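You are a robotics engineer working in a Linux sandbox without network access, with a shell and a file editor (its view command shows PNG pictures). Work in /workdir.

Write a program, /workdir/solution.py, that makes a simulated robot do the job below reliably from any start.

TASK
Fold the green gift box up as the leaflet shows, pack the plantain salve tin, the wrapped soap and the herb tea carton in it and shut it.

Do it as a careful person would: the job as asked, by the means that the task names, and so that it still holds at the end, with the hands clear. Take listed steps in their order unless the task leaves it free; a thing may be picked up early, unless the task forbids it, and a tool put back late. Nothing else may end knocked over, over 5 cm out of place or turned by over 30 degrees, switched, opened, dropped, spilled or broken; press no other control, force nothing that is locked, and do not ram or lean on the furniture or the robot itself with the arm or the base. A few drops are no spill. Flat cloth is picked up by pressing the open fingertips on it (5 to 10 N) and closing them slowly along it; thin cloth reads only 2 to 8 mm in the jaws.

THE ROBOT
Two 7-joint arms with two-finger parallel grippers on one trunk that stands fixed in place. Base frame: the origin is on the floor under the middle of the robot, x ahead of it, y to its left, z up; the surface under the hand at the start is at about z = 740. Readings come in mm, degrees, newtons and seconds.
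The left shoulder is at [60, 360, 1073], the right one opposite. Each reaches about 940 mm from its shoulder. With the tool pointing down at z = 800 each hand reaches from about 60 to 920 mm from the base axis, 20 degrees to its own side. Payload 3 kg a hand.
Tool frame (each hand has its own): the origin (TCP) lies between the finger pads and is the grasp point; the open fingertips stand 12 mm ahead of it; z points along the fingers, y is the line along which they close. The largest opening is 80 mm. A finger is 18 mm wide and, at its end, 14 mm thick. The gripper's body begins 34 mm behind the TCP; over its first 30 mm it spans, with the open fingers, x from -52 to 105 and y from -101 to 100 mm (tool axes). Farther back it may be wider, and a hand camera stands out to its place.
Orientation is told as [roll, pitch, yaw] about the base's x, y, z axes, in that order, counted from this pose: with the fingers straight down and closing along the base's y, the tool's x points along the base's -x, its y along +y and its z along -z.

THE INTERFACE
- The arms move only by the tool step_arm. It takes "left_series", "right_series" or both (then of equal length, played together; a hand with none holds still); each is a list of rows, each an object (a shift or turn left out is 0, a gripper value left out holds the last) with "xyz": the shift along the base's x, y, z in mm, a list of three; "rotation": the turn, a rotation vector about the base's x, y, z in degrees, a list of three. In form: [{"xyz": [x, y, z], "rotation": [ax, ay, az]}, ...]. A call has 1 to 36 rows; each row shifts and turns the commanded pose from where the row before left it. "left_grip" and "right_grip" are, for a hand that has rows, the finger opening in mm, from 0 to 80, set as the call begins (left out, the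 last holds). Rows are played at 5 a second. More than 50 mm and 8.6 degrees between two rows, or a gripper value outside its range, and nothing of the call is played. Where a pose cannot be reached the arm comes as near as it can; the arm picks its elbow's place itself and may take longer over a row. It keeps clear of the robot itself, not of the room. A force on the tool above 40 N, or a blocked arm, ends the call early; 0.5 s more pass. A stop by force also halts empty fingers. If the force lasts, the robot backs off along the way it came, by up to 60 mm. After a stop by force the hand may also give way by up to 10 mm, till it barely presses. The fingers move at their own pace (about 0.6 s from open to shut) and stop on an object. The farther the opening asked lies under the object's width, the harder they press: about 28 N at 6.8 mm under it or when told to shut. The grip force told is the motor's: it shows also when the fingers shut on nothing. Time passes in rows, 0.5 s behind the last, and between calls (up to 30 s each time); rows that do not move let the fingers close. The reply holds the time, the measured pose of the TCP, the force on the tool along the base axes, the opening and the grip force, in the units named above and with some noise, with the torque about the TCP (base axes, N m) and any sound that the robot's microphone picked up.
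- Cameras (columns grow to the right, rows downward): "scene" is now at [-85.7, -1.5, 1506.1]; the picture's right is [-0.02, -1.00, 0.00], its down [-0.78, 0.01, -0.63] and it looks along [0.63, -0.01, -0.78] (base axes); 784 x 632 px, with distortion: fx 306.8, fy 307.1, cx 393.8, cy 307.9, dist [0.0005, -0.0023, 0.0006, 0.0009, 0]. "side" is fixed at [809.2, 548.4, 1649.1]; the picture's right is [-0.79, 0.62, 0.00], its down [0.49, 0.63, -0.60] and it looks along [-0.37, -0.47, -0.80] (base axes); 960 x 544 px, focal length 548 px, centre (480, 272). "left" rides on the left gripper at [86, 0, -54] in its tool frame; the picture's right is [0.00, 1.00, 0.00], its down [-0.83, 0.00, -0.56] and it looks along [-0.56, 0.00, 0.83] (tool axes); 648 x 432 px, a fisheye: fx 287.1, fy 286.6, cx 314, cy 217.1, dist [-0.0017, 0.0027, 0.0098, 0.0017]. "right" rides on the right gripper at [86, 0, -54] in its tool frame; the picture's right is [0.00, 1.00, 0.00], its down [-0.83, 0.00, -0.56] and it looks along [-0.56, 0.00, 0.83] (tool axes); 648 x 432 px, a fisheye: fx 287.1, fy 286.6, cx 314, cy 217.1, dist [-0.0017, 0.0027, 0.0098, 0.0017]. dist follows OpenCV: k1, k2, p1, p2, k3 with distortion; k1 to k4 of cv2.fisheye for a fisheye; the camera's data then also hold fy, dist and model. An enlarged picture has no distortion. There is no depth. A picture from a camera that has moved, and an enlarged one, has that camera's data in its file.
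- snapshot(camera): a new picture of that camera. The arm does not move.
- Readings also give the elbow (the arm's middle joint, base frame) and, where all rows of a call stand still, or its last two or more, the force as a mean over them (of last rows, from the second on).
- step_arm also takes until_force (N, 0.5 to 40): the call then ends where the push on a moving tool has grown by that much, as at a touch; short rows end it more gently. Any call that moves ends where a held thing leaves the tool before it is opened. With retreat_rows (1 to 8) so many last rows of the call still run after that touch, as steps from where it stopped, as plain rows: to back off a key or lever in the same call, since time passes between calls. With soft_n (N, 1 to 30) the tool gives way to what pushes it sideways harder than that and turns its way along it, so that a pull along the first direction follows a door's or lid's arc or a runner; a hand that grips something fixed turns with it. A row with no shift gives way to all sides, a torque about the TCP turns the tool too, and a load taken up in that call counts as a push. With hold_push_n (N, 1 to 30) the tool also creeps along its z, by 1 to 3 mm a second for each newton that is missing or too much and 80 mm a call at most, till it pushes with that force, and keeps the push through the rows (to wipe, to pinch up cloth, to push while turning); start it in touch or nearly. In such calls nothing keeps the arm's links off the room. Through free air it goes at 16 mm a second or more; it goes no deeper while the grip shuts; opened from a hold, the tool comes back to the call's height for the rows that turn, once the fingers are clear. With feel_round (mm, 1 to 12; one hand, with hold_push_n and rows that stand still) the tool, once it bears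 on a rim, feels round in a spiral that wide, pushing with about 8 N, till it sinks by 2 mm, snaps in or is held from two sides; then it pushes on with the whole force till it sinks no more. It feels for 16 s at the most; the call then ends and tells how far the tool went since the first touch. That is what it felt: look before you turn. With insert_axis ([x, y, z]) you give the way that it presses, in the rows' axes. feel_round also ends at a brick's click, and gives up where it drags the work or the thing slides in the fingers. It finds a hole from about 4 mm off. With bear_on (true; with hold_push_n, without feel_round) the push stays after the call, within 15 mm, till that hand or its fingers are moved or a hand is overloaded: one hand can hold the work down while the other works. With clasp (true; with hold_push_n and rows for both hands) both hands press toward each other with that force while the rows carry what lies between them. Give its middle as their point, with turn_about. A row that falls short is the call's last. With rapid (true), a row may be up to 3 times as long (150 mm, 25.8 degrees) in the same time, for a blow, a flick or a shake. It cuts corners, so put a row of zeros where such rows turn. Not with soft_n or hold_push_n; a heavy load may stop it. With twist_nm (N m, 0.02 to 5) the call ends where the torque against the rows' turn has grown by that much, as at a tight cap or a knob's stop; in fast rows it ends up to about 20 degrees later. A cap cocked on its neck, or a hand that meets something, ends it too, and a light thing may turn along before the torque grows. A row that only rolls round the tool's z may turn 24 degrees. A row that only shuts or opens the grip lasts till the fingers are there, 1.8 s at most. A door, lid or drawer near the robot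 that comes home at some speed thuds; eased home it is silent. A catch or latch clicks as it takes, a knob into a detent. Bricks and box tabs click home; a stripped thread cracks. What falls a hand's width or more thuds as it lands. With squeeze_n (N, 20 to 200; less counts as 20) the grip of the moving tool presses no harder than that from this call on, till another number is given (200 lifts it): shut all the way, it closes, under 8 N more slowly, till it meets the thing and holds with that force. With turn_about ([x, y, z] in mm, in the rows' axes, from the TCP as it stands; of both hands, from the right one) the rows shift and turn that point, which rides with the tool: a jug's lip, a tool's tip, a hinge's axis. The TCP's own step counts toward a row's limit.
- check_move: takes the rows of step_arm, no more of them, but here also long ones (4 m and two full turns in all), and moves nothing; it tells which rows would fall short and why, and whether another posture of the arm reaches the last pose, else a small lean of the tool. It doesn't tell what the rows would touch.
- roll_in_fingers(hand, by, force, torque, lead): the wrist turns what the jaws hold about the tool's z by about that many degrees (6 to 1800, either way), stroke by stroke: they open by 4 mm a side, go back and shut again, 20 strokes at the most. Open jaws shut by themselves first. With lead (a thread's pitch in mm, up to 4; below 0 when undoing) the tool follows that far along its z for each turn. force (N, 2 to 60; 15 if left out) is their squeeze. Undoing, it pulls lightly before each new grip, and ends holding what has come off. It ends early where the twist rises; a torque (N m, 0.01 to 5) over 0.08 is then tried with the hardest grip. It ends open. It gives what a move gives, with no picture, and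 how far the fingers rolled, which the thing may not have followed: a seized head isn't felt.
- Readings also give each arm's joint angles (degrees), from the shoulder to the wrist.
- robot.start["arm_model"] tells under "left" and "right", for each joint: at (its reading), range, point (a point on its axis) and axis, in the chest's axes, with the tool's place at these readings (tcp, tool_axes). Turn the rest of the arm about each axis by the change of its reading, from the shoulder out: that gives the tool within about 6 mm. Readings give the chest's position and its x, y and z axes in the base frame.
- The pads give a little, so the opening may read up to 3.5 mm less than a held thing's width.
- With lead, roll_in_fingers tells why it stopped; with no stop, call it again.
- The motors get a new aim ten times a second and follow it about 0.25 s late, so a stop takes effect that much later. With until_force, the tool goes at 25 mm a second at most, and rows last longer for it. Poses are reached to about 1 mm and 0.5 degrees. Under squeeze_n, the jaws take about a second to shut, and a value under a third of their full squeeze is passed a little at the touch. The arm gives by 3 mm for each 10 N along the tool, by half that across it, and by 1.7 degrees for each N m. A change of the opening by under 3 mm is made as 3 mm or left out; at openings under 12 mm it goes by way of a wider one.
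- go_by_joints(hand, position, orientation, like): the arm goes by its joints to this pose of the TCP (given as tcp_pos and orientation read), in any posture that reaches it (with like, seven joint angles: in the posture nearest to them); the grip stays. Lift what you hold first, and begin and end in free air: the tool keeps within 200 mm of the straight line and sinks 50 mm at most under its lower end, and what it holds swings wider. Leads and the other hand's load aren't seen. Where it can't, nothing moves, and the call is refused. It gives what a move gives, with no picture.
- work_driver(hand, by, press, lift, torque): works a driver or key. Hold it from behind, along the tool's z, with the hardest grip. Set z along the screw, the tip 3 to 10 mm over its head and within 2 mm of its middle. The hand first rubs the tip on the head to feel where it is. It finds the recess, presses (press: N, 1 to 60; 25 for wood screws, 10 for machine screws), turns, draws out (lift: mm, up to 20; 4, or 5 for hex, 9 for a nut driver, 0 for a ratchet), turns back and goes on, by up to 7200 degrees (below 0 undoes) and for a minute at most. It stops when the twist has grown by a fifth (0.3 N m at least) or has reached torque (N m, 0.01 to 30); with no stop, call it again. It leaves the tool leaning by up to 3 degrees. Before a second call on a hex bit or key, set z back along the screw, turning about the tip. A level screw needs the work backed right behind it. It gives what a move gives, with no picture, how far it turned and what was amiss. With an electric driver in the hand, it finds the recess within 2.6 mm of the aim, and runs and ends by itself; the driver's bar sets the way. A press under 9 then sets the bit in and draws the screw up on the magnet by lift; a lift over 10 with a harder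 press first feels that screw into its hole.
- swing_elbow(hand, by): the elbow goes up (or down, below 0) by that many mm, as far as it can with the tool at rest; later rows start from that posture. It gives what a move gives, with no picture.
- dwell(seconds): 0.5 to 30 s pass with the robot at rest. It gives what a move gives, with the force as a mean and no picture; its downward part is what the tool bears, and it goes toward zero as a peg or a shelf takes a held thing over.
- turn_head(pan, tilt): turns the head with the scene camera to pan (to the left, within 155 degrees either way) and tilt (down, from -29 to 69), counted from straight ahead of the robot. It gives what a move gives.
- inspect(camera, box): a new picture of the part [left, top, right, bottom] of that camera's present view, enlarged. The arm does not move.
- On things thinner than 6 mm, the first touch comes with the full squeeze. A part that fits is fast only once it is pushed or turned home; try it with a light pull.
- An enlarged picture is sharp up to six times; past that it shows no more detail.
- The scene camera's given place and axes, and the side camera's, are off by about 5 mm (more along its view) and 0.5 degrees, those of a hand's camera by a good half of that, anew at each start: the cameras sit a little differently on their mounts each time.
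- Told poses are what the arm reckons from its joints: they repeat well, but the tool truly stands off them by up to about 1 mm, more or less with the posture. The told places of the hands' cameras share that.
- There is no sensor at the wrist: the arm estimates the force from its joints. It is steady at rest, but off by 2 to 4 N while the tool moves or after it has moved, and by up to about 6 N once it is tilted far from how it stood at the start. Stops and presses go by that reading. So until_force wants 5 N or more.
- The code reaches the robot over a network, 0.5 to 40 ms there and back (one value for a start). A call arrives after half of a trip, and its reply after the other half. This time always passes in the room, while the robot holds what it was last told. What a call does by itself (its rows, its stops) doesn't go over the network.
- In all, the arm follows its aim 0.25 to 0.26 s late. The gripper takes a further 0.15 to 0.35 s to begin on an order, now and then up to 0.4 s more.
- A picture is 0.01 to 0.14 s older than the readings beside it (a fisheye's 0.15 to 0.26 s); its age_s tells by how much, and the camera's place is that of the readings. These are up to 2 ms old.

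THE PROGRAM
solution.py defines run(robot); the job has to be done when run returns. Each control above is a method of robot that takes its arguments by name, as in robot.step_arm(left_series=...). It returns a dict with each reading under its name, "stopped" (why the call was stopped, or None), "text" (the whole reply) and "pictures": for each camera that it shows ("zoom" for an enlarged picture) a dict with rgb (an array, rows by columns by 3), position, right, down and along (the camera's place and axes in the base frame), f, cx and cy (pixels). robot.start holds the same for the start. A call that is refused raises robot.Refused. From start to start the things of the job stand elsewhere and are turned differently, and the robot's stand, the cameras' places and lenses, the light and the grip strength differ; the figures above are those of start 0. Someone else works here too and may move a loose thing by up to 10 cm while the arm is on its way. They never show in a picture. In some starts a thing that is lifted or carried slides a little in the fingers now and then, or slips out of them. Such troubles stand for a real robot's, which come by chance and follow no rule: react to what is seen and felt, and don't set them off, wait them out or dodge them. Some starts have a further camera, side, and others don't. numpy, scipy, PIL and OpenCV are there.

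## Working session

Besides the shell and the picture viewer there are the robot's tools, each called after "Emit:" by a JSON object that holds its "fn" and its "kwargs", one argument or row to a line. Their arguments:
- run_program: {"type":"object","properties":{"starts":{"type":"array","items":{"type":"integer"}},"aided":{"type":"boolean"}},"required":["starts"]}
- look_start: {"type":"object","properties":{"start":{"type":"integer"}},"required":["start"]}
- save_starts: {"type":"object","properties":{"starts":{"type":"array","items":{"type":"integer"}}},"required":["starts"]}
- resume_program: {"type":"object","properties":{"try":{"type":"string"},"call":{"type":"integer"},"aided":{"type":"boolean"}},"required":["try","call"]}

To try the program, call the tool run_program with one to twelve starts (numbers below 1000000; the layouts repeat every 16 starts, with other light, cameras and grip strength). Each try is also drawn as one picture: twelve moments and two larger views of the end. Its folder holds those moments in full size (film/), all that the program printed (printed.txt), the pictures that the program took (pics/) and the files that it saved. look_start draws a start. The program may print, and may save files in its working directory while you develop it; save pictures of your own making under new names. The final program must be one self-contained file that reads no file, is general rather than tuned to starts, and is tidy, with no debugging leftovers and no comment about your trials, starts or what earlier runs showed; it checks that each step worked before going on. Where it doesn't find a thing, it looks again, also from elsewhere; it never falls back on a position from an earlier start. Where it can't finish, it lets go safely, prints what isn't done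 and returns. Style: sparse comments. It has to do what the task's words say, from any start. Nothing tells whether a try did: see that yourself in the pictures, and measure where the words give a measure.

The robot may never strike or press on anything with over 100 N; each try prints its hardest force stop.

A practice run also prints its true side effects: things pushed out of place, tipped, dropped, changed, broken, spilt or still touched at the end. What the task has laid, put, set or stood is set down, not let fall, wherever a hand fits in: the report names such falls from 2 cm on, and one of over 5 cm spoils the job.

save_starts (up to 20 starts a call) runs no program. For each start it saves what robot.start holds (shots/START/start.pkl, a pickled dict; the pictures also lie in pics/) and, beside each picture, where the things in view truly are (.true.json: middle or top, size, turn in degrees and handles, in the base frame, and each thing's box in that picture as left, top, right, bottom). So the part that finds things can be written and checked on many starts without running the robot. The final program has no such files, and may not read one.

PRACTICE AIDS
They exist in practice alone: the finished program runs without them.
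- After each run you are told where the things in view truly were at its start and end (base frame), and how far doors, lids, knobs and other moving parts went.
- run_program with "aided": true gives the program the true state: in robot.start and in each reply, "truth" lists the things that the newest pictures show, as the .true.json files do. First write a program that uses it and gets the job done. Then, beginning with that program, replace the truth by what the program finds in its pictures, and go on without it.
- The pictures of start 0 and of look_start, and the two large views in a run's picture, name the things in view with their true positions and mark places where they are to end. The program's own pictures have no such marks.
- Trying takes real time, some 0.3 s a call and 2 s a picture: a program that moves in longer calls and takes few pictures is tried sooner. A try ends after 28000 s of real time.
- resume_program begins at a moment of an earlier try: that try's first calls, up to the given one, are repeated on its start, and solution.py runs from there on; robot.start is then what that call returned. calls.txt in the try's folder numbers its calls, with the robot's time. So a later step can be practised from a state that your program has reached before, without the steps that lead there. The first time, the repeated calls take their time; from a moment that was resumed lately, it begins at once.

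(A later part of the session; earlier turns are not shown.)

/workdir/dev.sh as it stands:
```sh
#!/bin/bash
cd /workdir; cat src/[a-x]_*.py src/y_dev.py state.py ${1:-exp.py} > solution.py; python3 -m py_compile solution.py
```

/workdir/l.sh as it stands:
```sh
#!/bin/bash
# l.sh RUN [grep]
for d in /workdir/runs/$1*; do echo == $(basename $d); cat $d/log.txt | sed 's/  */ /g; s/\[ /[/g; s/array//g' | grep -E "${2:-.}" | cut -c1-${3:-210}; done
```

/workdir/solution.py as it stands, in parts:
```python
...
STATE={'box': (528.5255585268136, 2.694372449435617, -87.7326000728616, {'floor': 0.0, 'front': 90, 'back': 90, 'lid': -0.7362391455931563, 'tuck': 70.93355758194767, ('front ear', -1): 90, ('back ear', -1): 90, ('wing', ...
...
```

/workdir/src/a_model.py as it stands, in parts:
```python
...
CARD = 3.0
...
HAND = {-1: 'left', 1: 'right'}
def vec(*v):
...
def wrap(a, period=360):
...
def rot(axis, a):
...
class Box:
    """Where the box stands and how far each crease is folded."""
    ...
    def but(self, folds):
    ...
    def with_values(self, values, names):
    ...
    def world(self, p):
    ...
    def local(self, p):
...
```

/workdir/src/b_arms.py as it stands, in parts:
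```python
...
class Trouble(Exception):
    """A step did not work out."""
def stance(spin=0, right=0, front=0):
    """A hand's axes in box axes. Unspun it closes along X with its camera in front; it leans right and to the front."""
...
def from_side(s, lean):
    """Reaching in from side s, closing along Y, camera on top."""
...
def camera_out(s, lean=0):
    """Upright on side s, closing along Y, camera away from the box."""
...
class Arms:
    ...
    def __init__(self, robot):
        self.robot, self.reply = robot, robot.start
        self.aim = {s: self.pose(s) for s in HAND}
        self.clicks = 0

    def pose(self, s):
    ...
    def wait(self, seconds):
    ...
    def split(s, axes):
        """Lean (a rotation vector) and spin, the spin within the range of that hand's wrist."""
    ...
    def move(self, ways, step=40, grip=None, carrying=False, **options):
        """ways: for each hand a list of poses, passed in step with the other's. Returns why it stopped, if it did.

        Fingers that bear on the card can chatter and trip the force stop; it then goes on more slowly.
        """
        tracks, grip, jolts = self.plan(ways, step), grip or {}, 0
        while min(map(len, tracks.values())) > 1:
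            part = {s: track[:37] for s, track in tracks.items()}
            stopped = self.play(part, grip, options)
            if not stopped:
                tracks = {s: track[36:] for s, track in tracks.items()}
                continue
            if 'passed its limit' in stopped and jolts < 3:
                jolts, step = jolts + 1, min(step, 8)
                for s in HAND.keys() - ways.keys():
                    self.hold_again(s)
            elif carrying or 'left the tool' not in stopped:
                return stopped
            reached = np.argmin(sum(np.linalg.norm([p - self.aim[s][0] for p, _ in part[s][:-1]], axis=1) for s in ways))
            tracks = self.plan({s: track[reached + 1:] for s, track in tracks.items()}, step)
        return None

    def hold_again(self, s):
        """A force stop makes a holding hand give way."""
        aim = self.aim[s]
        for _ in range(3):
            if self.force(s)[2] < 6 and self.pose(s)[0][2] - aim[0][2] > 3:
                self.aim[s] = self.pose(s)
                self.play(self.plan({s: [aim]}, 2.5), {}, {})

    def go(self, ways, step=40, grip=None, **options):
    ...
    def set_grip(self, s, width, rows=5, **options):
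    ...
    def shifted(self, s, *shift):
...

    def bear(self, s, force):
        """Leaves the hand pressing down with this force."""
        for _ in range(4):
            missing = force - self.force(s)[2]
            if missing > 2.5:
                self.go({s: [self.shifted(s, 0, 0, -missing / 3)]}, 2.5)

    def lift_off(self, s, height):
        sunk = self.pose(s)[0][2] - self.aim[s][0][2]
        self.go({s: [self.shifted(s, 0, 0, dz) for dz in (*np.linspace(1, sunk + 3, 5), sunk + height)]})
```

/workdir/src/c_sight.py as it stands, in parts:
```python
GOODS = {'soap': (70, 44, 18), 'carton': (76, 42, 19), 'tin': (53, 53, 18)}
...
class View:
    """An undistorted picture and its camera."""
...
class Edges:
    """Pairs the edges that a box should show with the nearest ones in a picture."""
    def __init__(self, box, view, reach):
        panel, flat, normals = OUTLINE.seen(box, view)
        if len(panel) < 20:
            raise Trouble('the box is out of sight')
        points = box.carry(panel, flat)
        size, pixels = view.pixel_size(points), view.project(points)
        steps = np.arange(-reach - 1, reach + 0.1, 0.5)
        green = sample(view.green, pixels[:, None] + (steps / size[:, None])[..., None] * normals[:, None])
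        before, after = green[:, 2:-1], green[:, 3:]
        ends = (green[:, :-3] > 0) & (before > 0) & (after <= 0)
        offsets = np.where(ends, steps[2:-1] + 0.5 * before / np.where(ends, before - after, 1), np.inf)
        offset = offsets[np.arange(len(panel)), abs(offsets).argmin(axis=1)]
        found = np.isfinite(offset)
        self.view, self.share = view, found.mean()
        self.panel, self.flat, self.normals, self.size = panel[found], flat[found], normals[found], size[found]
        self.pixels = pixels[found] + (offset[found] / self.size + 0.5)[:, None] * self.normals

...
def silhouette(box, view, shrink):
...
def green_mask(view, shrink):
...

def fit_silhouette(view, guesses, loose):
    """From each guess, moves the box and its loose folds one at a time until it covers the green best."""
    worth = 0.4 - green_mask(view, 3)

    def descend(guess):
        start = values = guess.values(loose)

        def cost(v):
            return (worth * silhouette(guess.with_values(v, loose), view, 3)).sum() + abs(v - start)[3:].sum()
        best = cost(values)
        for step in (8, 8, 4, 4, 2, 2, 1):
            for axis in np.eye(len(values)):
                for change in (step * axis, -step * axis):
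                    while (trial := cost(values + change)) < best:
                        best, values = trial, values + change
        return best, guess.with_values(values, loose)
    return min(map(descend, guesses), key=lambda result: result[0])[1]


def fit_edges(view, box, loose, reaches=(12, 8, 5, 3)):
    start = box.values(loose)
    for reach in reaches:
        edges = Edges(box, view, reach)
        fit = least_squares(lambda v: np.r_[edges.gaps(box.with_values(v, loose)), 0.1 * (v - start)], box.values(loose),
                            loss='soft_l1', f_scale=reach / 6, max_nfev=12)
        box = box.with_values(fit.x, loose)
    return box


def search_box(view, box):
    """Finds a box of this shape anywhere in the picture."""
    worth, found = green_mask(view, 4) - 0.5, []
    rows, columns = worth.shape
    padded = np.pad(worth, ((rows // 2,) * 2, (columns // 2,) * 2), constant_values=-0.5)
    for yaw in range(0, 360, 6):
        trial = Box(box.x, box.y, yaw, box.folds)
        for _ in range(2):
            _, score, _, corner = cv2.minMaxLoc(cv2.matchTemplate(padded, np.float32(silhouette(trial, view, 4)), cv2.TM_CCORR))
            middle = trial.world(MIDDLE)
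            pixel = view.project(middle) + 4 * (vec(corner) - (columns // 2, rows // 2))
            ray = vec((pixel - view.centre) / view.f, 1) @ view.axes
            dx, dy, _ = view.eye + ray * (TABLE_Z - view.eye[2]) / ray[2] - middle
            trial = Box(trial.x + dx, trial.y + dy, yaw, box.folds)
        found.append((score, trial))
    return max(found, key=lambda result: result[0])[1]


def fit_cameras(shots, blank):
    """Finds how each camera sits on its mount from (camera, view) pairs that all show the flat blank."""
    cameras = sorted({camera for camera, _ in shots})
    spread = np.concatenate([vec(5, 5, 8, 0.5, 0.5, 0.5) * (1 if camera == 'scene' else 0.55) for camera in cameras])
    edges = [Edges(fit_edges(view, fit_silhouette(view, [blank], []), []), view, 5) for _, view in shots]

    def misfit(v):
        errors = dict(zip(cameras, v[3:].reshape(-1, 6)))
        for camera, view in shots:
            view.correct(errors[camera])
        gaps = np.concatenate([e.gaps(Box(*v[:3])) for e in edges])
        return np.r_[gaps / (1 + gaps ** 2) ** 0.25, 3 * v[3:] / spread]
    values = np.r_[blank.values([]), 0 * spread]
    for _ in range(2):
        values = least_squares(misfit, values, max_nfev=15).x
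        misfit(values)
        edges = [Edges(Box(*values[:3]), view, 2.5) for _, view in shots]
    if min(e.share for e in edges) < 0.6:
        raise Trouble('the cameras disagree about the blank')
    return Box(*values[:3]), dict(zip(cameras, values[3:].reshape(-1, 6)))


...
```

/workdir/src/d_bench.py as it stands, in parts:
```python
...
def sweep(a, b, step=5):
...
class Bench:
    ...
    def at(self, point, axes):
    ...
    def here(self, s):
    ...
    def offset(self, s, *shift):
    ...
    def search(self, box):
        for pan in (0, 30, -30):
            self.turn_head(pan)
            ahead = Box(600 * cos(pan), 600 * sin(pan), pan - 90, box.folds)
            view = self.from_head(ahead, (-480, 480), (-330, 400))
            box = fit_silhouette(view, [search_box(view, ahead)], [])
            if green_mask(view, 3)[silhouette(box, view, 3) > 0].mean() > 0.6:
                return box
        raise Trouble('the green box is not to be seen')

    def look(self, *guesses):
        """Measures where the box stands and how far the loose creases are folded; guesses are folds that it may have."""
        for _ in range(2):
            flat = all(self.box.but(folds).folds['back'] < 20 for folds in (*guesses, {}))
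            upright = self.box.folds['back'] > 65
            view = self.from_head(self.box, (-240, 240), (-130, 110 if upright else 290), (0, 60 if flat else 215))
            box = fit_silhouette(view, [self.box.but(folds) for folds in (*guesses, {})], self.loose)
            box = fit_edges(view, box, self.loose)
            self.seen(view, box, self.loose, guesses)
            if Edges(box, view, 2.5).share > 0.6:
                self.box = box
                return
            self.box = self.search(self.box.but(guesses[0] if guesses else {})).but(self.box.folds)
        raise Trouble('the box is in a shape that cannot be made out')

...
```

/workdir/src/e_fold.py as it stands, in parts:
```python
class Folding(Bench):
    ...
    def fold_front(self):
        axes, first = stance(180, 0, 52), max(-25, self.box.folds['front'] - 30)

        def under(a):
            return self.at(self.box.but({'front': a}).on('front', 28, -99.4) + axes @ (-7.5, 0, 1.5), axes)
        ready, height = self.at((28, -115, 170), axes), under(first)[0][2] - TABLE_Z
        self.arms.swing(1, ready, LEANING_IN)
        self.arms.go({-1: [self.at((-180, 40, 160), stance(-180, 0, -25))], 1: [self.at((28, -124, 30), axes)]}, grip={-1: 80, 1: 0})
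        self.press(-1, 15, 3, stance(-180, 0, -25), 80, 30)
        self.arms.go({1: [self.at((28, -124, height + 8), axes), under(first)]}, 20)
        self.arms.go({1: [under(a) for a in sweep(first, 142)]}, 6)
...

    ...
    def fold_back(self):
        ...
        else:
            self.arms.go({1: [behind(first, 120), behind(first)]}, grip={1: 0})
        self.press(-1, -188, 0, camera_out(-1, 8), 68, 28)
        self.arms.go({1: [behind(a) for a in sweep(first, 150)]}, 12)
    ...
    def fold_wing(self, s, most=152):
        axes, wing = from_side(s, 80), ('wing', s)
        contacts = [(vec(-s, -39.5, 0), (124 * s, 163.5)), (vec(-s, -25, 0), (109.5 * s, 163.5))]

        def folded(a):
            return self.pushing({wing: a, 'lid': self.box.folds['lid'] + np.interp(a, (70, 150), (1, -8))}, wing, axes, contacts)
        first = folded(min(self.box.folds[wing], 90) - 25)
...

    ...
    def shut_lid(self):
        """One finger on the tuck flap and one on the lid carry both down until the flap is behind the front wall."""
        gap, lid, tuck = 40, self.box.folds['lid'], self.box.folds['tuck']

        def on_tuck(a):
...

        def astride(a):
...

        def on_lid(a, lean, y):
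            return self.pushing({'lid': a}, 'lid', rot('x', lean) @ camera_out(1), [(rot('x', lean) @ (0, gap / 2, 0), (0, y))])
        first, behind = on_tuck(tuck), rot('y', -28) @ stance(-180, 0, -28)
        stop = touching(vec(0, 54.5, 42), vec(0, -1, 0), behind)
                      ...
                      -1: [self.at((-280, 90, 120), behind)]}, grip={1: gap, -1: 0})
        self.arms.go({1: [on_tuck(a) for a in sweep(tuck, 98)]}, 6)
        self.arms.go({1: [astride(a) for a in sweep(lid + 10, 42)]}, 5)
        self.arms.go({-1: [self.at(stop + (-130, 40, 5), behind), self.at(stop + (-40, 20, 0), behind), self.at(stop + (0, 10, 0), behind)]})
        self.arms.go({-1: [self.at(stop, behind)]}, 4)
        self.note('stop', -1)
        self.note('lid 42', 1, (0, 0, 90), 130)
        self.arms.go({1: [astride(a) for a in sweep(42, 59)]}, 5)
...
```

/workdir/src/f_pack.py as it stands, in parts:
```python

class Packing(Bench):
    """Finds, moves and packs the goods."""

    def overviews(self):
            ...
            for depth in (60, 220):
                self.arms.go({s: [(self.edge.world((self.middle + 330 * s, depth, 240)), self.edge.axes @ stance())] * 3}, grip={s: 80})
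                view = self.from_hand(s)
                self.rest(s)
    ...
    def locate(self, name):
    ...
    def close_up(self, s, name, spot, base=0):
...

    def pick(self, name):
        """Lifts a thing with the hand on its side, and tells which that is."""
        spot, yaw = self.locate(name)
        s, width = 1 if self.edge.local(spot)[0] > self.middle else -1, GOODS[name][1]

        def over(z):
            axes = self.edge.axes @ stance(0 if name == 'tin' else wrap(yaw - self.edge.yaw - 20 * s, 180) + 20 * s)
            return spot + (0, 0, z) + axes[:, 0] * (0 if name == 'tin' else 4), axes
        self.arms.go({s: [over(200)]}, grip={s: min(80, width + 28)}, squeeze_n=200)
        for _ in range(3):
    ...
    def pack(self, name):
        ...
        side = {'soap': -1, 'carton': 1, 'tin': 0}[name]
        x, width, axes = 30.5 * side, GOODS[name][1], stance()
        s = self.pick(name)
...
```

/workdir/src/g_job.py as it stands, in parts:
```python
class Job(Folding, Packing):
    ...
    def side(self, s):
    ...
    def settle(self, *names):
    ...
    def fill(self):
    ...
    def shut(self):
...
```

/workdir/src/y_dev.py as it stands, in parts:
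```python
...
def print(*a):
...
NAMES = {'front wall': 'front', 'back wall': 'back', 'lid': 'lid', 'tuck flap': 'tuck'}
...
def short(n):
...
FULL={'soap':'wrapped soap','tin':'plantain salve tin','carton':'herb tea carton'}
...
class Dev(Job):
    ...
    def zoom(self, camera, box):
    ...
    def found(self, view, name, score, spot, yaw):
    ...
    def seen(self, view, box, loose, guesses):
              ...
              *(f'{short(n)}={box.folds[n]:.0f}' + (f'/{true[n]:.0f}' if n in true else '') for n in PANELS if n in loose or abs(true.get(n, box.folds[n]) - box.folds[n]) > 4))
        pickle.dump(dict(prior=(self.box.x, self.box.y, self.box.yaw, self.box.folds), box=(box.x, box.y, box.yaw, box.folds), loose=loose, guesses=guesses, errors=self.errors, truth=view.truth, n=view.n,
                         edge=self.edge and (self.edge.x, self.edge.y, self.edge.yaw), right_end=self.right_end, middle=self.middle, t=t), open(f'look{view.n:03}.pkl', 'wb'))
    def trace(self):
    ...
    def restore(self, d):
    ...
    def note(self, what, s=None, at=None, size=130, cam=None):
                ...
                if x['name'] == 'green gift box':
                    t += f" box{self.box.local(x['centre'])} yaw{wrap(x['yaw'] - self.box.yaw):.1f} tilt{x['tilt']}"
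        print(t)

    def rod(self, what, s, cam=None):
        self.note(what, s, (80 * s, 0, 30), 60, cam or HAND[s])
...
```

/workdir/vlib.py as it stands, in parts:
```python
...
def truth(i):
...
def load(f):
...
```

View /workdir/v/a.png

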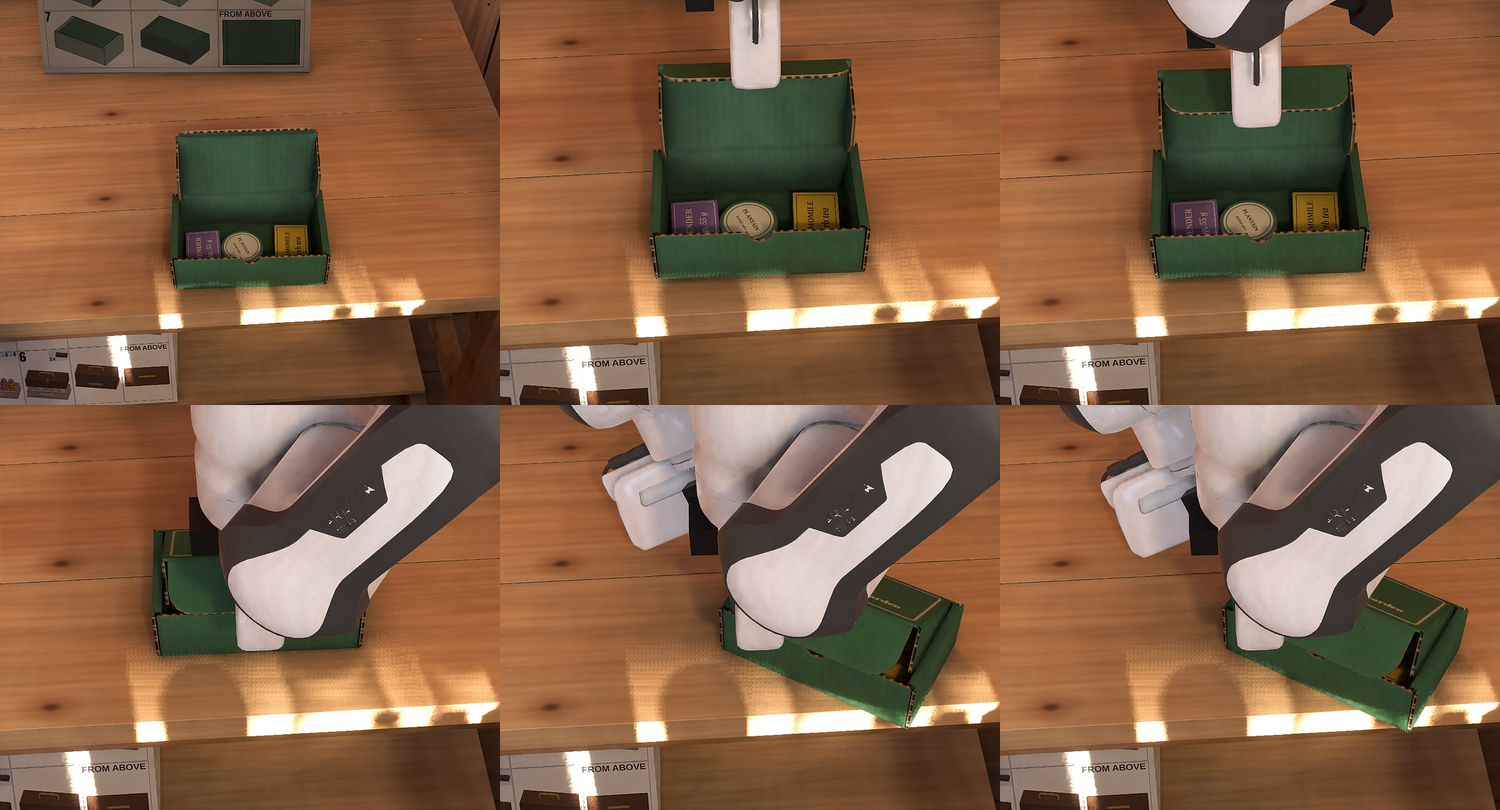

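```bash
cd /workdir
cat > t3.py <<'E'
import sys,glob,time,os
from vlib import *
from multiprocessing import Pool
exec(open('src/y_dev.py').read().split('FULL=')[0].split('np.set_print')[1].split('\n',1)[1])
def one(f):
    d=pickle.load(open(f,'rb')); z=sorted(glob.glob(os.path.dirname(f)+'/pics/*zoom.png'))[d['n']]
    v=View(load(z),d['errors']['scene']); prior=Box(*d['prior']); t=time.process_time()
    try: b=fit_box(v,[prior.but(g) for g in (*d['guesses'],{})],d['loose'])
    except Trouble as e: return f+str(e)
    true={NAMES[n[15:]]:x['now'] for n,x in d['truth'].items() if 'now' in x}; old=Box(*d['box']); g=d['truth'].get('green gift box')
    return f"{f[5:-4]} {time.process_time()-t:.1f}s sh{Edges(b,v,2.5).share:.2f} "+(str(vec(b.x-g['centre'][0],b.y-g['centre'][1],wrap(b.yaw-g['yaw']))) if g else '')+' '.join(f"{short(n)}={b.folds[n]:.0f}({old.folds[n]:.0f})/{true.get(n,np.nan):.0f}" for n in d['loose'] if abs(b.folds[n]-true.get(n,old.folds[n]))>3.5 or abs(b.folds[n]-old.folds[n])>3.5)
if __name__=='__main__':
    fs=sorted(sum((glob.glob(f'runs/{a}*/look*.pkl') for a in sys.argv[1:]),[]))
    for r in Pool(6).map(one,fs):
        if '=' in r: print(r)
E
python3 - <<'E'
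p='/workdir/src/c_sight.py'; t=open(p).read()
t=t.replace('''def search_box(view, box):''','''def fit_box(view, guesses, loose):
    """Of the fits from these guesses, the one whose edges show best: a panel before another one shows only by its cut edge."""
    fits = [fit_edges(view, fit_silhouette(view, guess, loose), loose) for guess in guesses]
    return max(fits, key=lambda box: Edges(box, view, 2).score)


def search_box(view, box):''')
a=t.index('def fit_silhouette'); b=t.index('def fit_edges')
t=t[:a]+'''def fit_silhouette(view, guess, loose):
    """Moves the box, then also its loose folds, one value at a time until it covers the green best."""
    worth = 0.4 - green_mask(view, 3)
    start = values = guess.values(loose)

    def cost(v):
        return (worth * silhouette(guess.with_values(v, loose), view, 3)).sum() + abs(v - start)[3:].sum()
    best = cost(values)
    for step in (8, 8, 4, 4, 2, 2, 1):
        for axis in np.eye(len(values)):
            for change in (step * axis, -step * axis):
                while (trial := cost(values + change)) < best:
                    best, values = trial, values + change
    return guess.with_values(values, loose)


'''+t[b:]
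t=t.replace("self.view, self.share = view, found.mean()","self.view, self.share, self.score = view, found.mean(), found.sum() - (~found).sum()")
t=t.replace("fit_edges(view, fit_silhouette(view, [blank], []), [])","fit_box(view, [blank], [])")
open(p,'w').write(t)
E
nproc; OMP_NUM_THREADS=1 python3 t3.py 061
```

```text
2
061_start11/look041 0.5s sh0.95 [-1.2 -0.3  0.1]feR=8(8)/0
061_start11/look042 0.6s sh0.96 [-0.5 -0.6  0.1]feR=11(11)/0
061_start11/look045 0.6s sh0.96 [-1.1 -0.3 -0.2]feR=7(7)/0
061_start11/look048 0.5s sh0.98 [-0.8 -0.6 -0. ]feR=-1(10)/-1 front=84(53)/nan
061_start12/look029 0.2s sh0.13 [64.3 41.4 38.3]feL=14(14)/0
061_start12/look049 0.5s sh0.97 [ 0.5  0.3 -0.2]feL=-0(6)/-1 front=85(52)/nan
061_start12/look072 0.9s sh0.98 [-0.   0.2 -0.1]feR=80(80)/89
061_start12/look075 0.7s sh0.98 [-0.1  0.4 -0.2]feL=81(81)/86
061_start12/look084 0.7s sh0.96 [-0.2 -0.4 -0.1]feL=81(81)/90 beL=83(83)/89
061_start12/look111 0.6s sh0.95 [0.5 0.6 0.2]tuck=41(71)/nan
061_start12/look116 0.7s sh0.84 [-0.1  1.  -0.7]lid=50(50)/46 tuck=42(42)/51
061_start12/look117 0.2s sh0.92 [1.3 0.3 0.1]tuck=54(54)/50
061_start12/look118 0.6s sh0.92 [1.5 0.4 0. ]tuck=54(54)/50
061_start12/look122 0.6s sh0.68 [ 0.1  0.2 -0.4]tuck=129(50)/50
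061_start2/look039 0.5s sh0.99 [ 0.7  0.9 -0.4]feR=-1(3)/-0 front=85(58)/nan
061_start2/look042 0.5s sh0.99 [ 1.   0.9 -0.3]feL=-5(3)/-6 feR=-5(5)/-6 front=86(57)/nan
061_start2/look045 0.5s sh0.99 [ 0.2  0.8 -0.3]feL=-6(3)/-7 feR=-7(5)/-7 front=86(59)/nan
061_start2/look048 0.5s sh0.99 [ 0.3  1.  -0. ]feL=-6(-0)/-7 feR=-7(-0)/-7 front=86(61)/nan
061_start3/look070 0.9s sh0.98 [ 0.5 -0.1  0.1]feR=81(81)/89
061_start3/look074 0.7s sh0.97 [0.8 0.  0.2]feL=81(81)/86
061_start3/look083 0.7s sh0.95 [-0.1 -0.4  0.5]feL=83(83)/89 beL=84(68)/nan
```

```bash
cd /workdir && python3 - <<'E'
def sub(p,*pairs):
    p='/workdir/src/'+p; t=open(p).read()
    for a,b in zip(pairs[::2],pairs[1::2]):
        assert t.count(a)==1,(p,a,t.count(a)); t=t.replace(a,b)
    open(p,'w').write(t)
open('/workdir/ed.py','w').write('''def sub(p,*pairs):
    p='/workdir/src/'+p; t=open(p).read()
    for a,b in zip(pairs[::2],pairs[1::2]):
        if isinstance(a,tuple): i=t.index(a[0]); k=t.index(a[1],i) if a[1] else len(t); t=t[:i]+b+t[k:]; continue
        assert t.count(a)==1,(p,a,t.count(a)); t=t.replace(a,b)
    open(p,'w').write(t)
''')
E
python3 - <<'E'
import sys; sys.path.insert(0,'/workdir')
from ed import sub
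sub('b_arms.py',
"        self.clicks = 0\n","        self.bearing, self.clicks = {}, 0\n",
"""                for s in HAND.keys() - ways.keys():
                    self.hold_again(s)
""","""                self.bear_again()
""",
"""grip or {}, 0
""","""grip or {}, 0
        self.bearing = {s: force for s, force in self.bearing.items() if s not in ways}
""",
("    def hold_again","    def go("),'''    def bear_again(self):
        """A force stop makes a holding hand give way."""
        for s, force in list(self.bearing.items()):
            aim = self.aim[s]
            self.wait(0.5)
            print('again', self.force(s), self.pose(s)[0] - aim[0])
            self.bear(s, force)
            print('again', self.force(s), self.pose(s)[0] - aim[0], self.aim[s][0] - aim[0])
            self.aim[s] = aim

''',
("    def bear(self",None),'''    def bear(self, s, force):
        """Leaves the hand pressing down with this force."""
        stiffness = 6 - 3 * self.aim[s][1][2, 2] ** 2
        for _ in range(8):
            missing = force - self.force(s)[2]
            if missing > 2.5:
                self.go({s: [self.shifted(s, 0, 0, -missing / stiffness)]}, 2.5)
        self.bearing[s] = force

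    def lift_off(self, s, height):
        sunk = self.pose(s)[0][2] - self.aim[s][0][2]
        self.go({s: [self.shifted(s, 0, 0, dz) for dz in (*np.linspace(1, sunk + 3, 5), sunk + height, sunk + height)]})
        if np.linalg.norm(self.pose(s)[0] - self.aim[s][0]) > 3:
            self.aim[s] = self.pose(s)
''')
sub('d_bench.py',
"box = fit_silhouette(view, [search_box(view, ahead)], [])","box = fit_silhouette(view, search_box(view, ahead), [])",
"""            box = fit_silhouette(view, [self.box.but(folds) for folds in (*guesses, {})], self.loose)
            box = fit_edges(view, box, self.loose)
""","""            box = fit_box(view, [self.box.but(folds) for folds in (*guesses, {})], self.loose)
""")
sub('e_fold.py',
"stance(-180, 0, -25), 80, 30)","stance(-180, 0, -25), 80, 26)",
"camera_out(-1, 8), 68, 28)","camera_out(-1, 8), 68, 26)",
"""        contacts = [(vec(-s, -39.5, 0)""","""        lid = self.box.folds['lid'] if self.box.folds['tuck'] < 20 else 1.5  # the holding wrist presses a bent tuck flap back
        contacts = [(vec(-s, -39.5, 0)""",
"'lid': self.box.folds['lid'] + np.interp(a, (70, 150)","'lid': lid + np.interp(a, (70, 150)",
"gap, lid, tuck = 40, self.box.folds['lid'], self.box.folds['tuck']","gap, lid, tuck = 40, self.box.folds['lid'], 45",
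("        first, behind = on_tuck",None),'''        first, holder = on_tuck(tuck), from_side(-1, 80)
        self.arms.go({1: [self.at((200, -20, 240), camera_out(1)), (first[0] + (0, 0, 40), first[1])],
                      -1: [self.at((-250, -20, 150), holder), self.at((-110, 0, 76), holder)]}, grip={1: gap, -1: 78})
        self.arms.go({-1: [self.at((-86.5, 0, 74), holder), self.at((-86.5, 0, 67), holder)]}, 4)
        self.arms.bear(-1, 22)
        self.arms.go({1: [(first[0] + (0, 0, 8), first[1])]})
        self.arms.go({1: [on_tuck(a) for a in sweep(tuck, 70)]}, 6)
        self.arms.go({1: [on_tuck(a) for a in sweep(70, 98)]}, 6)
        self.arms.go({1: [astride(lid + 10)]}, 5)
        self.arms.go({1: [astride(a) for a in sweep(lid + 10, 25)]}, 5)
        self.arms.go({1: [astride(a) for a in sweep(25, 42)]}, 5)
        self.arms.go({1: [astride(a) for a in sweep(42, 59)]}, 5)
        self.arms.go({1: [astride(a) for a in sweep(59, 68)]}, 4)
        self.arms.go({1: [on_lid(72, 6, 173), on_lid(77, 0, 176)]}, 4)
        self.arms.go({1: [on_lid(88, 0, 180)]}, 4)
        self.arms.go({1: [on_lid(94, 0, 180)]}, 3)
        self.arms.wait(8)
        self.arms.go({1: [self.offset(1, 0, 0, 70)]}, 15)
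        self.arms.lift_off(-1, 8)
        self.arms.go({-1: [self.offset(-1, -100, 0, 20)]})
''')
sub('f_pack.py',
("    def pick(","        self.arms.go({s: [over(200)]}"),'''    def pick(self, name):
        """Lifts a thing with the hand on its side, and tells which that is."""
        spot, yaw = self.locate(name)
        s, width = 1 if self.edge.local(spot)[0] > self.middle else -1, GOODS[name][1]

        def over(z):
            turn = self.edge.axes @ rot('z', 0 if name == 'tin' else wrap(yaw - self.edge.yaw - 20 * s, 180) + 20 * s)
            return spot + turn @ (0, 0 if name == 'tin' else -4, z), turn @ CARRYING
''',
"self.edge.axes @ stance()\n        s = self.pick","self.edge.axes @ CARRYING\n        s = self.pick",
"\n\nclass Packing","\n\nCARRYING = stance(front=10)  # leaning, so that the wrist clears the upright lid\n\n\nclass Packing",
("        x, width, axes = 30.5",None),'''        x, width, axes = 37 * side, GOODS[name][1], rot('y', -15 * side) @ CARRYING  # tipped, the palm clears the side wall
        s = self.pick(name)
        way = [(250 * s, max(-8, self.here(s)[1]), 33), (250 * s, -8, 33), (190 * s, -8, 36), (135 * s, -8, 82)]
        self.arms.go({s: [self.at(p, CARRYING) for p in way] + [self.at(p, axes) for p in ((x, -8, 82), (x, -6, 35))]}, 30, carrying=True)
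        self.arms.move({s: [self.at((x, -6, 19 if side else 24), axes)]}, 5, until_force=10)
        self.arms.set_grip(s, width + 7, squeeze_n=200)
        if side:
            self.arms.go({s: [self.at((x, -6, 33), axes)]}, 10)
            self.arms.go({s: [self.at((33 * side, -6, 33), axes)] * 3}, grip={s: 54})
            self.arms.go({s: [self.at((33 * side, -6, 22), axes)]}, 6)
            self.arms.set_grip(s, 32)
            self.arms.go({s: [self.at((47 * side, -6, 22), axes), self.at((41 * side, -6, 23), axes)]}, 4)
        self.arms.go({s: [self.at((x, -6, 50), axes)]})
        self.arms.go({s: [self.at((0, -8, 90), CARRYING)] * 4}, grip={s: 80})
        spot = self.box.local(self.close_up(s, name, self.box.world((0, 0, 0)), CARD)[0])
        self.arms.go({s: [self.at((250 * s, -30, 120), CARRYING)]})
        if abs(spot[0]) > 82 - width / 2 or abs(spot[1]) > 25:
            raise Trouble(f'the {name} does not lie in the box')
''')
E
./dev.sh
```

```text
(no output)
```

Emit:
{"fn": "resume_program", "kwargs": {
  "try": "061_start12",
  "call": 590,
  "aided": true
}}

```text
start 12: the program ran to its end; ended at 1044 s after 47 calls; force stops 0; side effects: none; picture: runs/063_start12/film.png
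truly, at the start (base frame, mm): green gift box middle [707.0, -9.0, 741.0], turned 63.0 degrees; plantain salve tin middle [510.0, 262.0, 749.0], turned -156.0 degrees; green gift box inside top [703.0, -7.0, 743.0], turned 63.0 degrees; wrapped soap middle [648.0, 229.0, 749.0], turned -41.0 degrees; herb tea carton middle [570.0, -288.0, 749.0], turned 111.0 degrees; green gift box right lid wing middle [611.0, 156.0, 741.0], turned to 0.0 degrees (shut 90.0, open 0.0); green gift box right back ear middle [688.0, 128.0, 741.0], turned to 0.0 degrees (shut 90.0, open 0.0); green gift box left inner wall middle [622.0, -174.0, 741.0], turned to 0.0 degrees (shut 90.0, open 0.0); green gift box left wall top middle [636.0, -146.0, 741.0], turned to 0.0 degrees (shut 90.0, open 0.0); green gift box tuck flap middle [497.0, 99.0, 741.0], turned to -0.0 degrees (shut 90.0, open 0.0); green gift box left outer wall middle [651.0, -117.0, 741.0], turned to -0.0 degrees (shut 90.0, open 0.0); green gift box left front ear middle [726.0, -146.0, 741.0], turned to -0.0 degrees (shut 90.0, open 0.0); green gift box lid middle [564.0, 65.0, 741.0], turned to -0.0 degrees (shut 90.0, open 0.0); green gift box right inner wall middle [791.0, 156.0, 741.0], turned to 0.0 degrees (shut 90.0, open 0.0); green gift box right wall top middle [777.0, 128.0, 741.0], turned to 0.0 degrees (shut 90.0, open 0.0); green gift box left back ear middle [584.0, -73.0, 741.0], turned to 0.0 degrees (shut 90.0, open 0.0)
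truly, at the end (base frame, mm): green gift box middle [524.0, 1.0, 741.0], turned -89.0 degrees; plantain salve tin middle [520.0, 9.0, 752.0], turned -155.0 degrees; green gift box inside top [528.0, 2.0, 743.0], turned -89.0 degrees; herb tea carton middle [516.0, -52.0, 752.0], turned -1.0 degrees; green gift box lid middle [526.0, 1.0, 809.0], turned to 77.3 degrees (shut 90.0, open 0.0); green gift box tuck flap middle [476.0, 0.0, 794.0], turned to 99.8 degrees (shut 90.0, open 0.0); green gift box front wall middle [472.0, 0.0, 770.0], turned to 89.7 degrees (shut 90.0, open 0.0); green gift box left wall top middle [522.0, 92.0, 798.0], turned to 93.8 degrees (shut 90.0, open 0.0); green gift box right wall top middle [527.0, -89.0, 799.0], turned to 83.7 degrees (shut 90.0, open 0.0); green gift box left lid wing middle [519.0, 83.0, 789.0], turned to 90.8 degrees (shut 90.0, open 0.0); green gift box right lid wing middle [523.0, -81.0, 789.0], turned to 89.6 degrees (shut 90.0, open 0.0); green gift box left outer wall middle [522.0, 95.0, 770.0], turned to 89.5 degrees (shut 90.0, open 0.0); green gift box left inner wall middle [522.0, 88.0, 770.0], turned to 85.5 degrees (shut 90.0, open 0.0); green gift box left front ear middle [493.0, 91.0, 769.0], turned to 89.5 degrees (shut 90.0, open 0.0); green gift box back wall middle [576.0, 3.0, 770.0], turned to 91.0 degrees (shut 90.0, open 0.0); green gift box right inner wall middle [527.0, -85.0, 771.0], turned to 95.5 degrees (shut 90.0, open 0.0)
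truly, parts that move: green gift box right lid wing turns from 90 (shut) to 0 (open) degrees: 0 at the start, 0 to 89.6 on the way, 89.6 at the end; green gift box right back ear turns from 90 (shut) to 0 (open) degrees: 0 at the start, 0 to 89.4 on the way, 89.4 at the end; green gift box left inner wall turns from 90 (shut) to 0 (open) degrees: 0 at the start, 0 to 91.1 on the way, 85.5 at the end; green gift box left wall top turns from 90 (shut) to 0 (open) degrees: 0 at the start, 0 to 95 on the way, 93.8 at the end; green gift box tuck flap turns from 90 (shut) to 0 (open) degrees: -0 at the start, -0 to 110.5 on the way, 99.8 at the end; green gift box left outer wall turns from 90 (shut) to 0 (open) degrees: -0 at the start, -0 to 90.4 on the way, 89.5 at the end; green gift box left front ear turns from 90 (shut) to 0 (open) degrees: -0 at the start, -0 to 89.8 on the way, 89.5 at the end; green gift box lid turns from 90 (shut) to 0 (open) degrees: -0 at the start, -0 to 77.8 on the way, 77.3 at the end
```

```bash
cd /workdir && ./l.sh 063 . 200; python3 st.py 061_start3 692.2
```

```text
== 063_start12
[1004] shut_lid:966 l[-109 -1 76]F[3 -2 0] r[-1 57 234]F[1 -1 1]: topL=88 outerL=90 innerL=91 wingL=91 beL=89 feL=89 tuck=41 lid=2 front=90 back=89 wingR=90 box[0.7 -0.6 1. ] yaw-0.3 tilt0
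[1006] shut_lid:968 l[-86 0 69]F[2 -1 6] r[-1 57 233]F[1 -1 1]: box[0.7 -0.6 1. ] yaw-0.3 tilt0
[1007] shut_lid:969 l[-86 2 69]F[2 -1 11] r[-1 56 233]F[1 -1 1]: box[0.7 -0.6 1. ] yaw-0.3 tilt0
[1008] shut_lid:969 l[-86 2 69]F[2 -1 16] r[-1 56 233]F[1 -1 1]: topL=91 innerL=90 box[0.7 -0.6 1. ] yaw-0.3 tilt0
[1009] shut_lid:969 l[-85 2 68]F[2 -1 19] r[-1 56 233]F[1 -1 1]: topL=95 innerL=86 box[0.7 -0.6 1. ] yaw-0.3 tilt0
[1009] shut_lid:969 l[-85 2 68]F[2 -1 19] r[-1 56 233]F[1 -1 1]: box[0.7 -0.6 1. ] yaw-0.3 tilt0
[1010] shut_lid:969 l[-85 2 68]F[3 -1 20] r[-1 56 233]F[1 -1 1]: box[0.7 -0.6 1. ] yaw-0.3 tilt0
[1011] shut_lid:970 l[-85 1 68]F[3 0 19] r[-1 57 202]F[1 0 1]: box[0.7 -0.6 1. ] yaw-0.3 tilt0
[1014] shut_lid:971 l[-85 1 68]F[3 -1 20] r[-1 31 172]F[1 -2 2]: tuck=67 lid=8 box[0.7 -0.6 1. ] yaw-0.3 tilt0
[1016] shut_lid:972 l[-85 1 68]F[3 -1 20] r[-1 30 156]F[1 -2 5]: tuck=92 box[0.7 -0.6 1. ] yaw-0.3 tilt0
[1017] shut_lid:973 l[-85 1 68]F[3 -1 20] r[-2 20 141]F[2 -2 6]: tuck=108 lid=15 box[0.7 -0.6 1. ] yaw-0.3 tilt0
[1019] shut_lid:974 l[-85 1 68]F[3 -1 20] r[-2 1 127]F[3 -1 5]: tuck=110 lid=26 back=91 box[0.7 -0.6 1. ] yaw-0.3 tilt0
[1022] shut_lid:975 l[-85 1 68]F[3 0 20] r[-2 -14 110]F[2 -2 6]: lid=39 topR=84 box[0.7 -0.6 1. ] yaw-0.3 tilt0
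[1024] shut_lid:976 l[-85 1 68]F[3 -1 20] r[-1 -25 90]F[-1 -3 6]: tuck=109 lid=55 box[0.7 -0.6 1. ] yaw-0.3 tilt0
[1026] shut_lid:977 l[-85 1 68]F[3 -1 20] r[-2 -27 79]F[1 -5 6]: tuck=106 lid=66 box[0.7 -0.6 1. ] yaw-0.3 tilt0
[1027.1] ! ['main:1292', 'shut_lid:978'] stopped in row 4 (right hand): the held thing left the tool; the commanded pose is now the
[1028] shut_lid:978 l[-85 1 68]F[2 -1 2] r[-1 -33 76]F[0 0 2]: tuck=101 lid=75 box[0.7 -0.6 2. ] yaw-0.3 tilt0
[1029] shut_lid:979 l[-85 1 68]F[2 -1 2] r[0 -34 72]F[2 1 19]: lid=77 box[0.7 -0.6 1. ] yaw-0.3 tilt0
[1030] shut_lid:980 l[-85 1 68]F[2 -1 1] r[0 -34 72]F[7 -3 34]: box[0.7 -0.6 1. ] yaw-0.3 tilt0
[1040] shut_lid:982 l[-85 1 68]F[3 -1 3] r[0 -38 125]F[2 -1 0]: box[1.5 -4.6 1. ] yaw-1.3 tilt0
[1042] shut_lid:983 l[-85 2 83]F[3 -1 1] r[0 -38 125]F[2 -1 0]: topL=94 box[1.5 -4.6 1. ] yaw-1.3 tilt0
[1044] shut_lid:984 l[-185 1 104]F[2 -1 0] r[0 -38 125]F[2 -1 0]: box[1.5 -4.6 1. ] yaw-1.3 tilt0
['418 692.2 s go_by_joints\n', '419 692.2 s inspect\n']
```

```bash
cd /workdir && python3 - <<'E'
import sys; sys.path.insert(0,'/workdir')
from ed import sub
sub('b_arms.py',
"""                self.bear_again()
            elif carrying or 'left the tool' not in stopped:
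                return stopped
""","""            elif carrying or 'left the tool' not in stopped:
                return stopped
            self.bear_again()
""","A force stop makes","A stop makes",
"stiffness = 6 - 3 * self.aim[s][1][2, 2] ** 2\n        ","",
"missing / stiffness","missing / 3")
sub('e_fold.py',
("        self.arms.go({1: [on_tuck(a) for a in sweep(tuck, 70)]}","        self.arms.wait(8)\n        self.arms.go({1: [self.offset(1, 0, 0, 70)"),
"""        self.arms.go({1: [on_tuck(a) for a in sweep(tuck, 98)]}, 6)
        self.arms.go({1: [astride(a) for a in sweep(lid + 10, 68)]}, 4)
        self.note('lid 68', 1, (0, 0, 90), 130)
        self.arms.go({1: [on_lid(72, 6, 173), on_lid(77, 0, 176), on_lid(88, 0, 180), on_lid(94, 0, 180)]}, 4)
        self.note('pressed', 1, (0, 0, 60), 130)
""",
"self.at((-86.5, 0, 74), holder), self.at((-86.5, 0, 67), holder)","self.at((-87.5, 0, 74), holder), self.at((-87.5, 0, 67), holder)",
"self.arms.bear(-1, 22)","self.arms.bear(-1, 20)")
t=open('/workdir/src/f_pack.py').read().replace(", -6, ",", -3, ").replace(", -8, ",", -5, ").replace("max(-8,","max(-5,"); open('/workdir/src/f_pack.py','w').write(t)
sub('y_dev.py',"""tilt{x['tilt']}"
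""","""tilt{x['tilt']}"
                    B = Box(*x['centre'][:2], x['yaw'])
                    t += ''.join(f" {n}{B.local(g['centre']).round().astype(int)}{wrap(g['yaw'] - 90 - B.yaw, 180) * (n != 'tin'):.0f}/{g['tilt']}" for n in FULL for g in self.truth if g['name'] == FULL[n] and np.linalg.norm(B.local(g['centre'])) < 150)
""",
"""        pickle.dump(""","""        if g:
            B = Box(*g['centre'][:2], g['yaw'])
            inside = [f"{n}{B.local(x['centre']).round().astype(int)}{wrap(x['yaw'] - 90 - B.yaw, 180) * (n != 'tin'):.0f}/{x['tilt']}" for n in FULL if (x := view.truth.get(FULL[n])) and np.linalg.norm(B.local(x['centre'])) < 150]
            if inside and len(loose) < 2: print('   # in', *inside)
        pickle.dump(""")
E
cat > exp.py <<'E'

def main(j,A):
    j.restore(STATE); j.settle('front','back',*((n,-1) for n in ('outer','top','inner','front ear','back ear')))
    m=A.move; j.trace(); j.fill(); A.move=m; j.peeking=True; j.shut()
E
./dev.sh
```

```text
(no output)
```

Emit:
{"fn": "resume_program", "kwargs": {
  "try": "061_start3",
  "call": 419,
  "aided": true
}}

```text
start 3: the program ran to its end; ended at 855 s after 191 calls; force stops 4, the hardest at 70 N; side effects: none; picture: runs/064_start3/film.png
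truly, at the start (base frame, mm): green gift box middle [644.0, 37.0, 741.0], turned 161.0 degrees; plantain salve tin middle [717.0, 247.0, 749.0], turned -151.0 degrees; green gift box inside top [643.0, 34.0, 743.0], turned 161.0 degrees; wrapped soap middle [510.0, 221.0, 749.0], turned 127.0 degrees; herb tea carton middle [749.0, -297.0, 749.0], turned 168.0 degrees; green gift box tuck flap middle [567.0, -186.0, 741.0], turned to -0.0 degrees (shut 90.0, open 0.0); green gift box right front ear middle [564.0, 150.0, 741.0], turned to -0.0 degrees (shut 90.0, open 0.0); green gift box lid middle [592.0, -114.0, 741.0], turned to -0.0 degrees (shut 90.0, open 0.0); green gift box left lid wing middle [688.0, -149.0, 741.0], turned to 0.0 degrees (shut 90.0, open 0.0); green gift box right inner wall middle [470.0, 98.0, 741.0], turned to 0.0 degrees (shut 90.0, open 0.0); green gift box right wall top middle [499.0, 88.0, 741.0], turned to 0.0 degrees (shut 90.0, open 0.0); green gift box right outer wall middle [529.0, 78.0, 741.0], turned to -0.0 degrees (shut 90.0, open 0.0); green gift box right lid wing middle [494.0, -81.0, 741.0], turned to 0.0 degrees (shut 90.0, open 0.0); green gift box back wall middle [618.0, -39.0, 741.0], turned to -0.0 degrees (shut 90.0, open 0.0); green gift box left back ear middle [725.0, -75.0, 741.0], turned to 0.0 degrees (shut 90.0, open 0.0); green gift box front wall middle [671.0, 113.0, 741.0], turned to 0.0 degrees (shut 90.0, open 0.0)
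truly, at the end (base frame, mm): green gift box middle [891.0, -86.0, 742.0], turned -90.0 degrees; plantain salve tin middle [916.0, -85.0, 752.0], turned -153.0 degrees; green gift box inside top [895.0, -86.0, 743.0], turned -90.0 degrees; wrapped soap middle [907.0, -36.0, 752.0], turned -180.0 degrees; herb tea carton middle [904.0, -148.0, 752.0], turned -180.0 degrees
truly, parts that move: green gift box tuck flap turns from 90 (shut) to 0 (open) degrees: -0 at the start, -0 to 83.4 on the way, 43.5 at the end; green gift box right front ear turns from 90 (shut) to 0 (open) degrees: -0 at the start, -16.2 to 133 on the way, 89.5 at the end; green gift box lid turns from 90 (shut) to 0 (open) degrees: -0 at the start, -0.1 to 88.5 on the way, 38.9 at the end; green gift box left lid wing turns from 90 (shut) to 0 (open) degrees: 0 at the start, -7.9 to 0.1 on the way, -7.9 at the end; green gift box right inner wall turns from 90 (shut) to 0 (open) degrees: 0 at the start, 0 to 109 on the way, 85.3 at the end; green gift box right wall top turns from 90 (shut) to 0 (open) degrees: 0 at the start, 0 to 94.3 on the way, 93.9 at the end; green gift box right outer wall turns from 90 (shut) to 0 (open) degrees: -0 at the start, -0 to 90.3 on the way, 89.5 at the end; green gift box right lid wing turns from 90 (shut) to 0 (open) degrees: 0 at the start, -8.4 to 9.5 on the way, -8.4 at the end
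the tin does not get into the box ['fill:1164']
```

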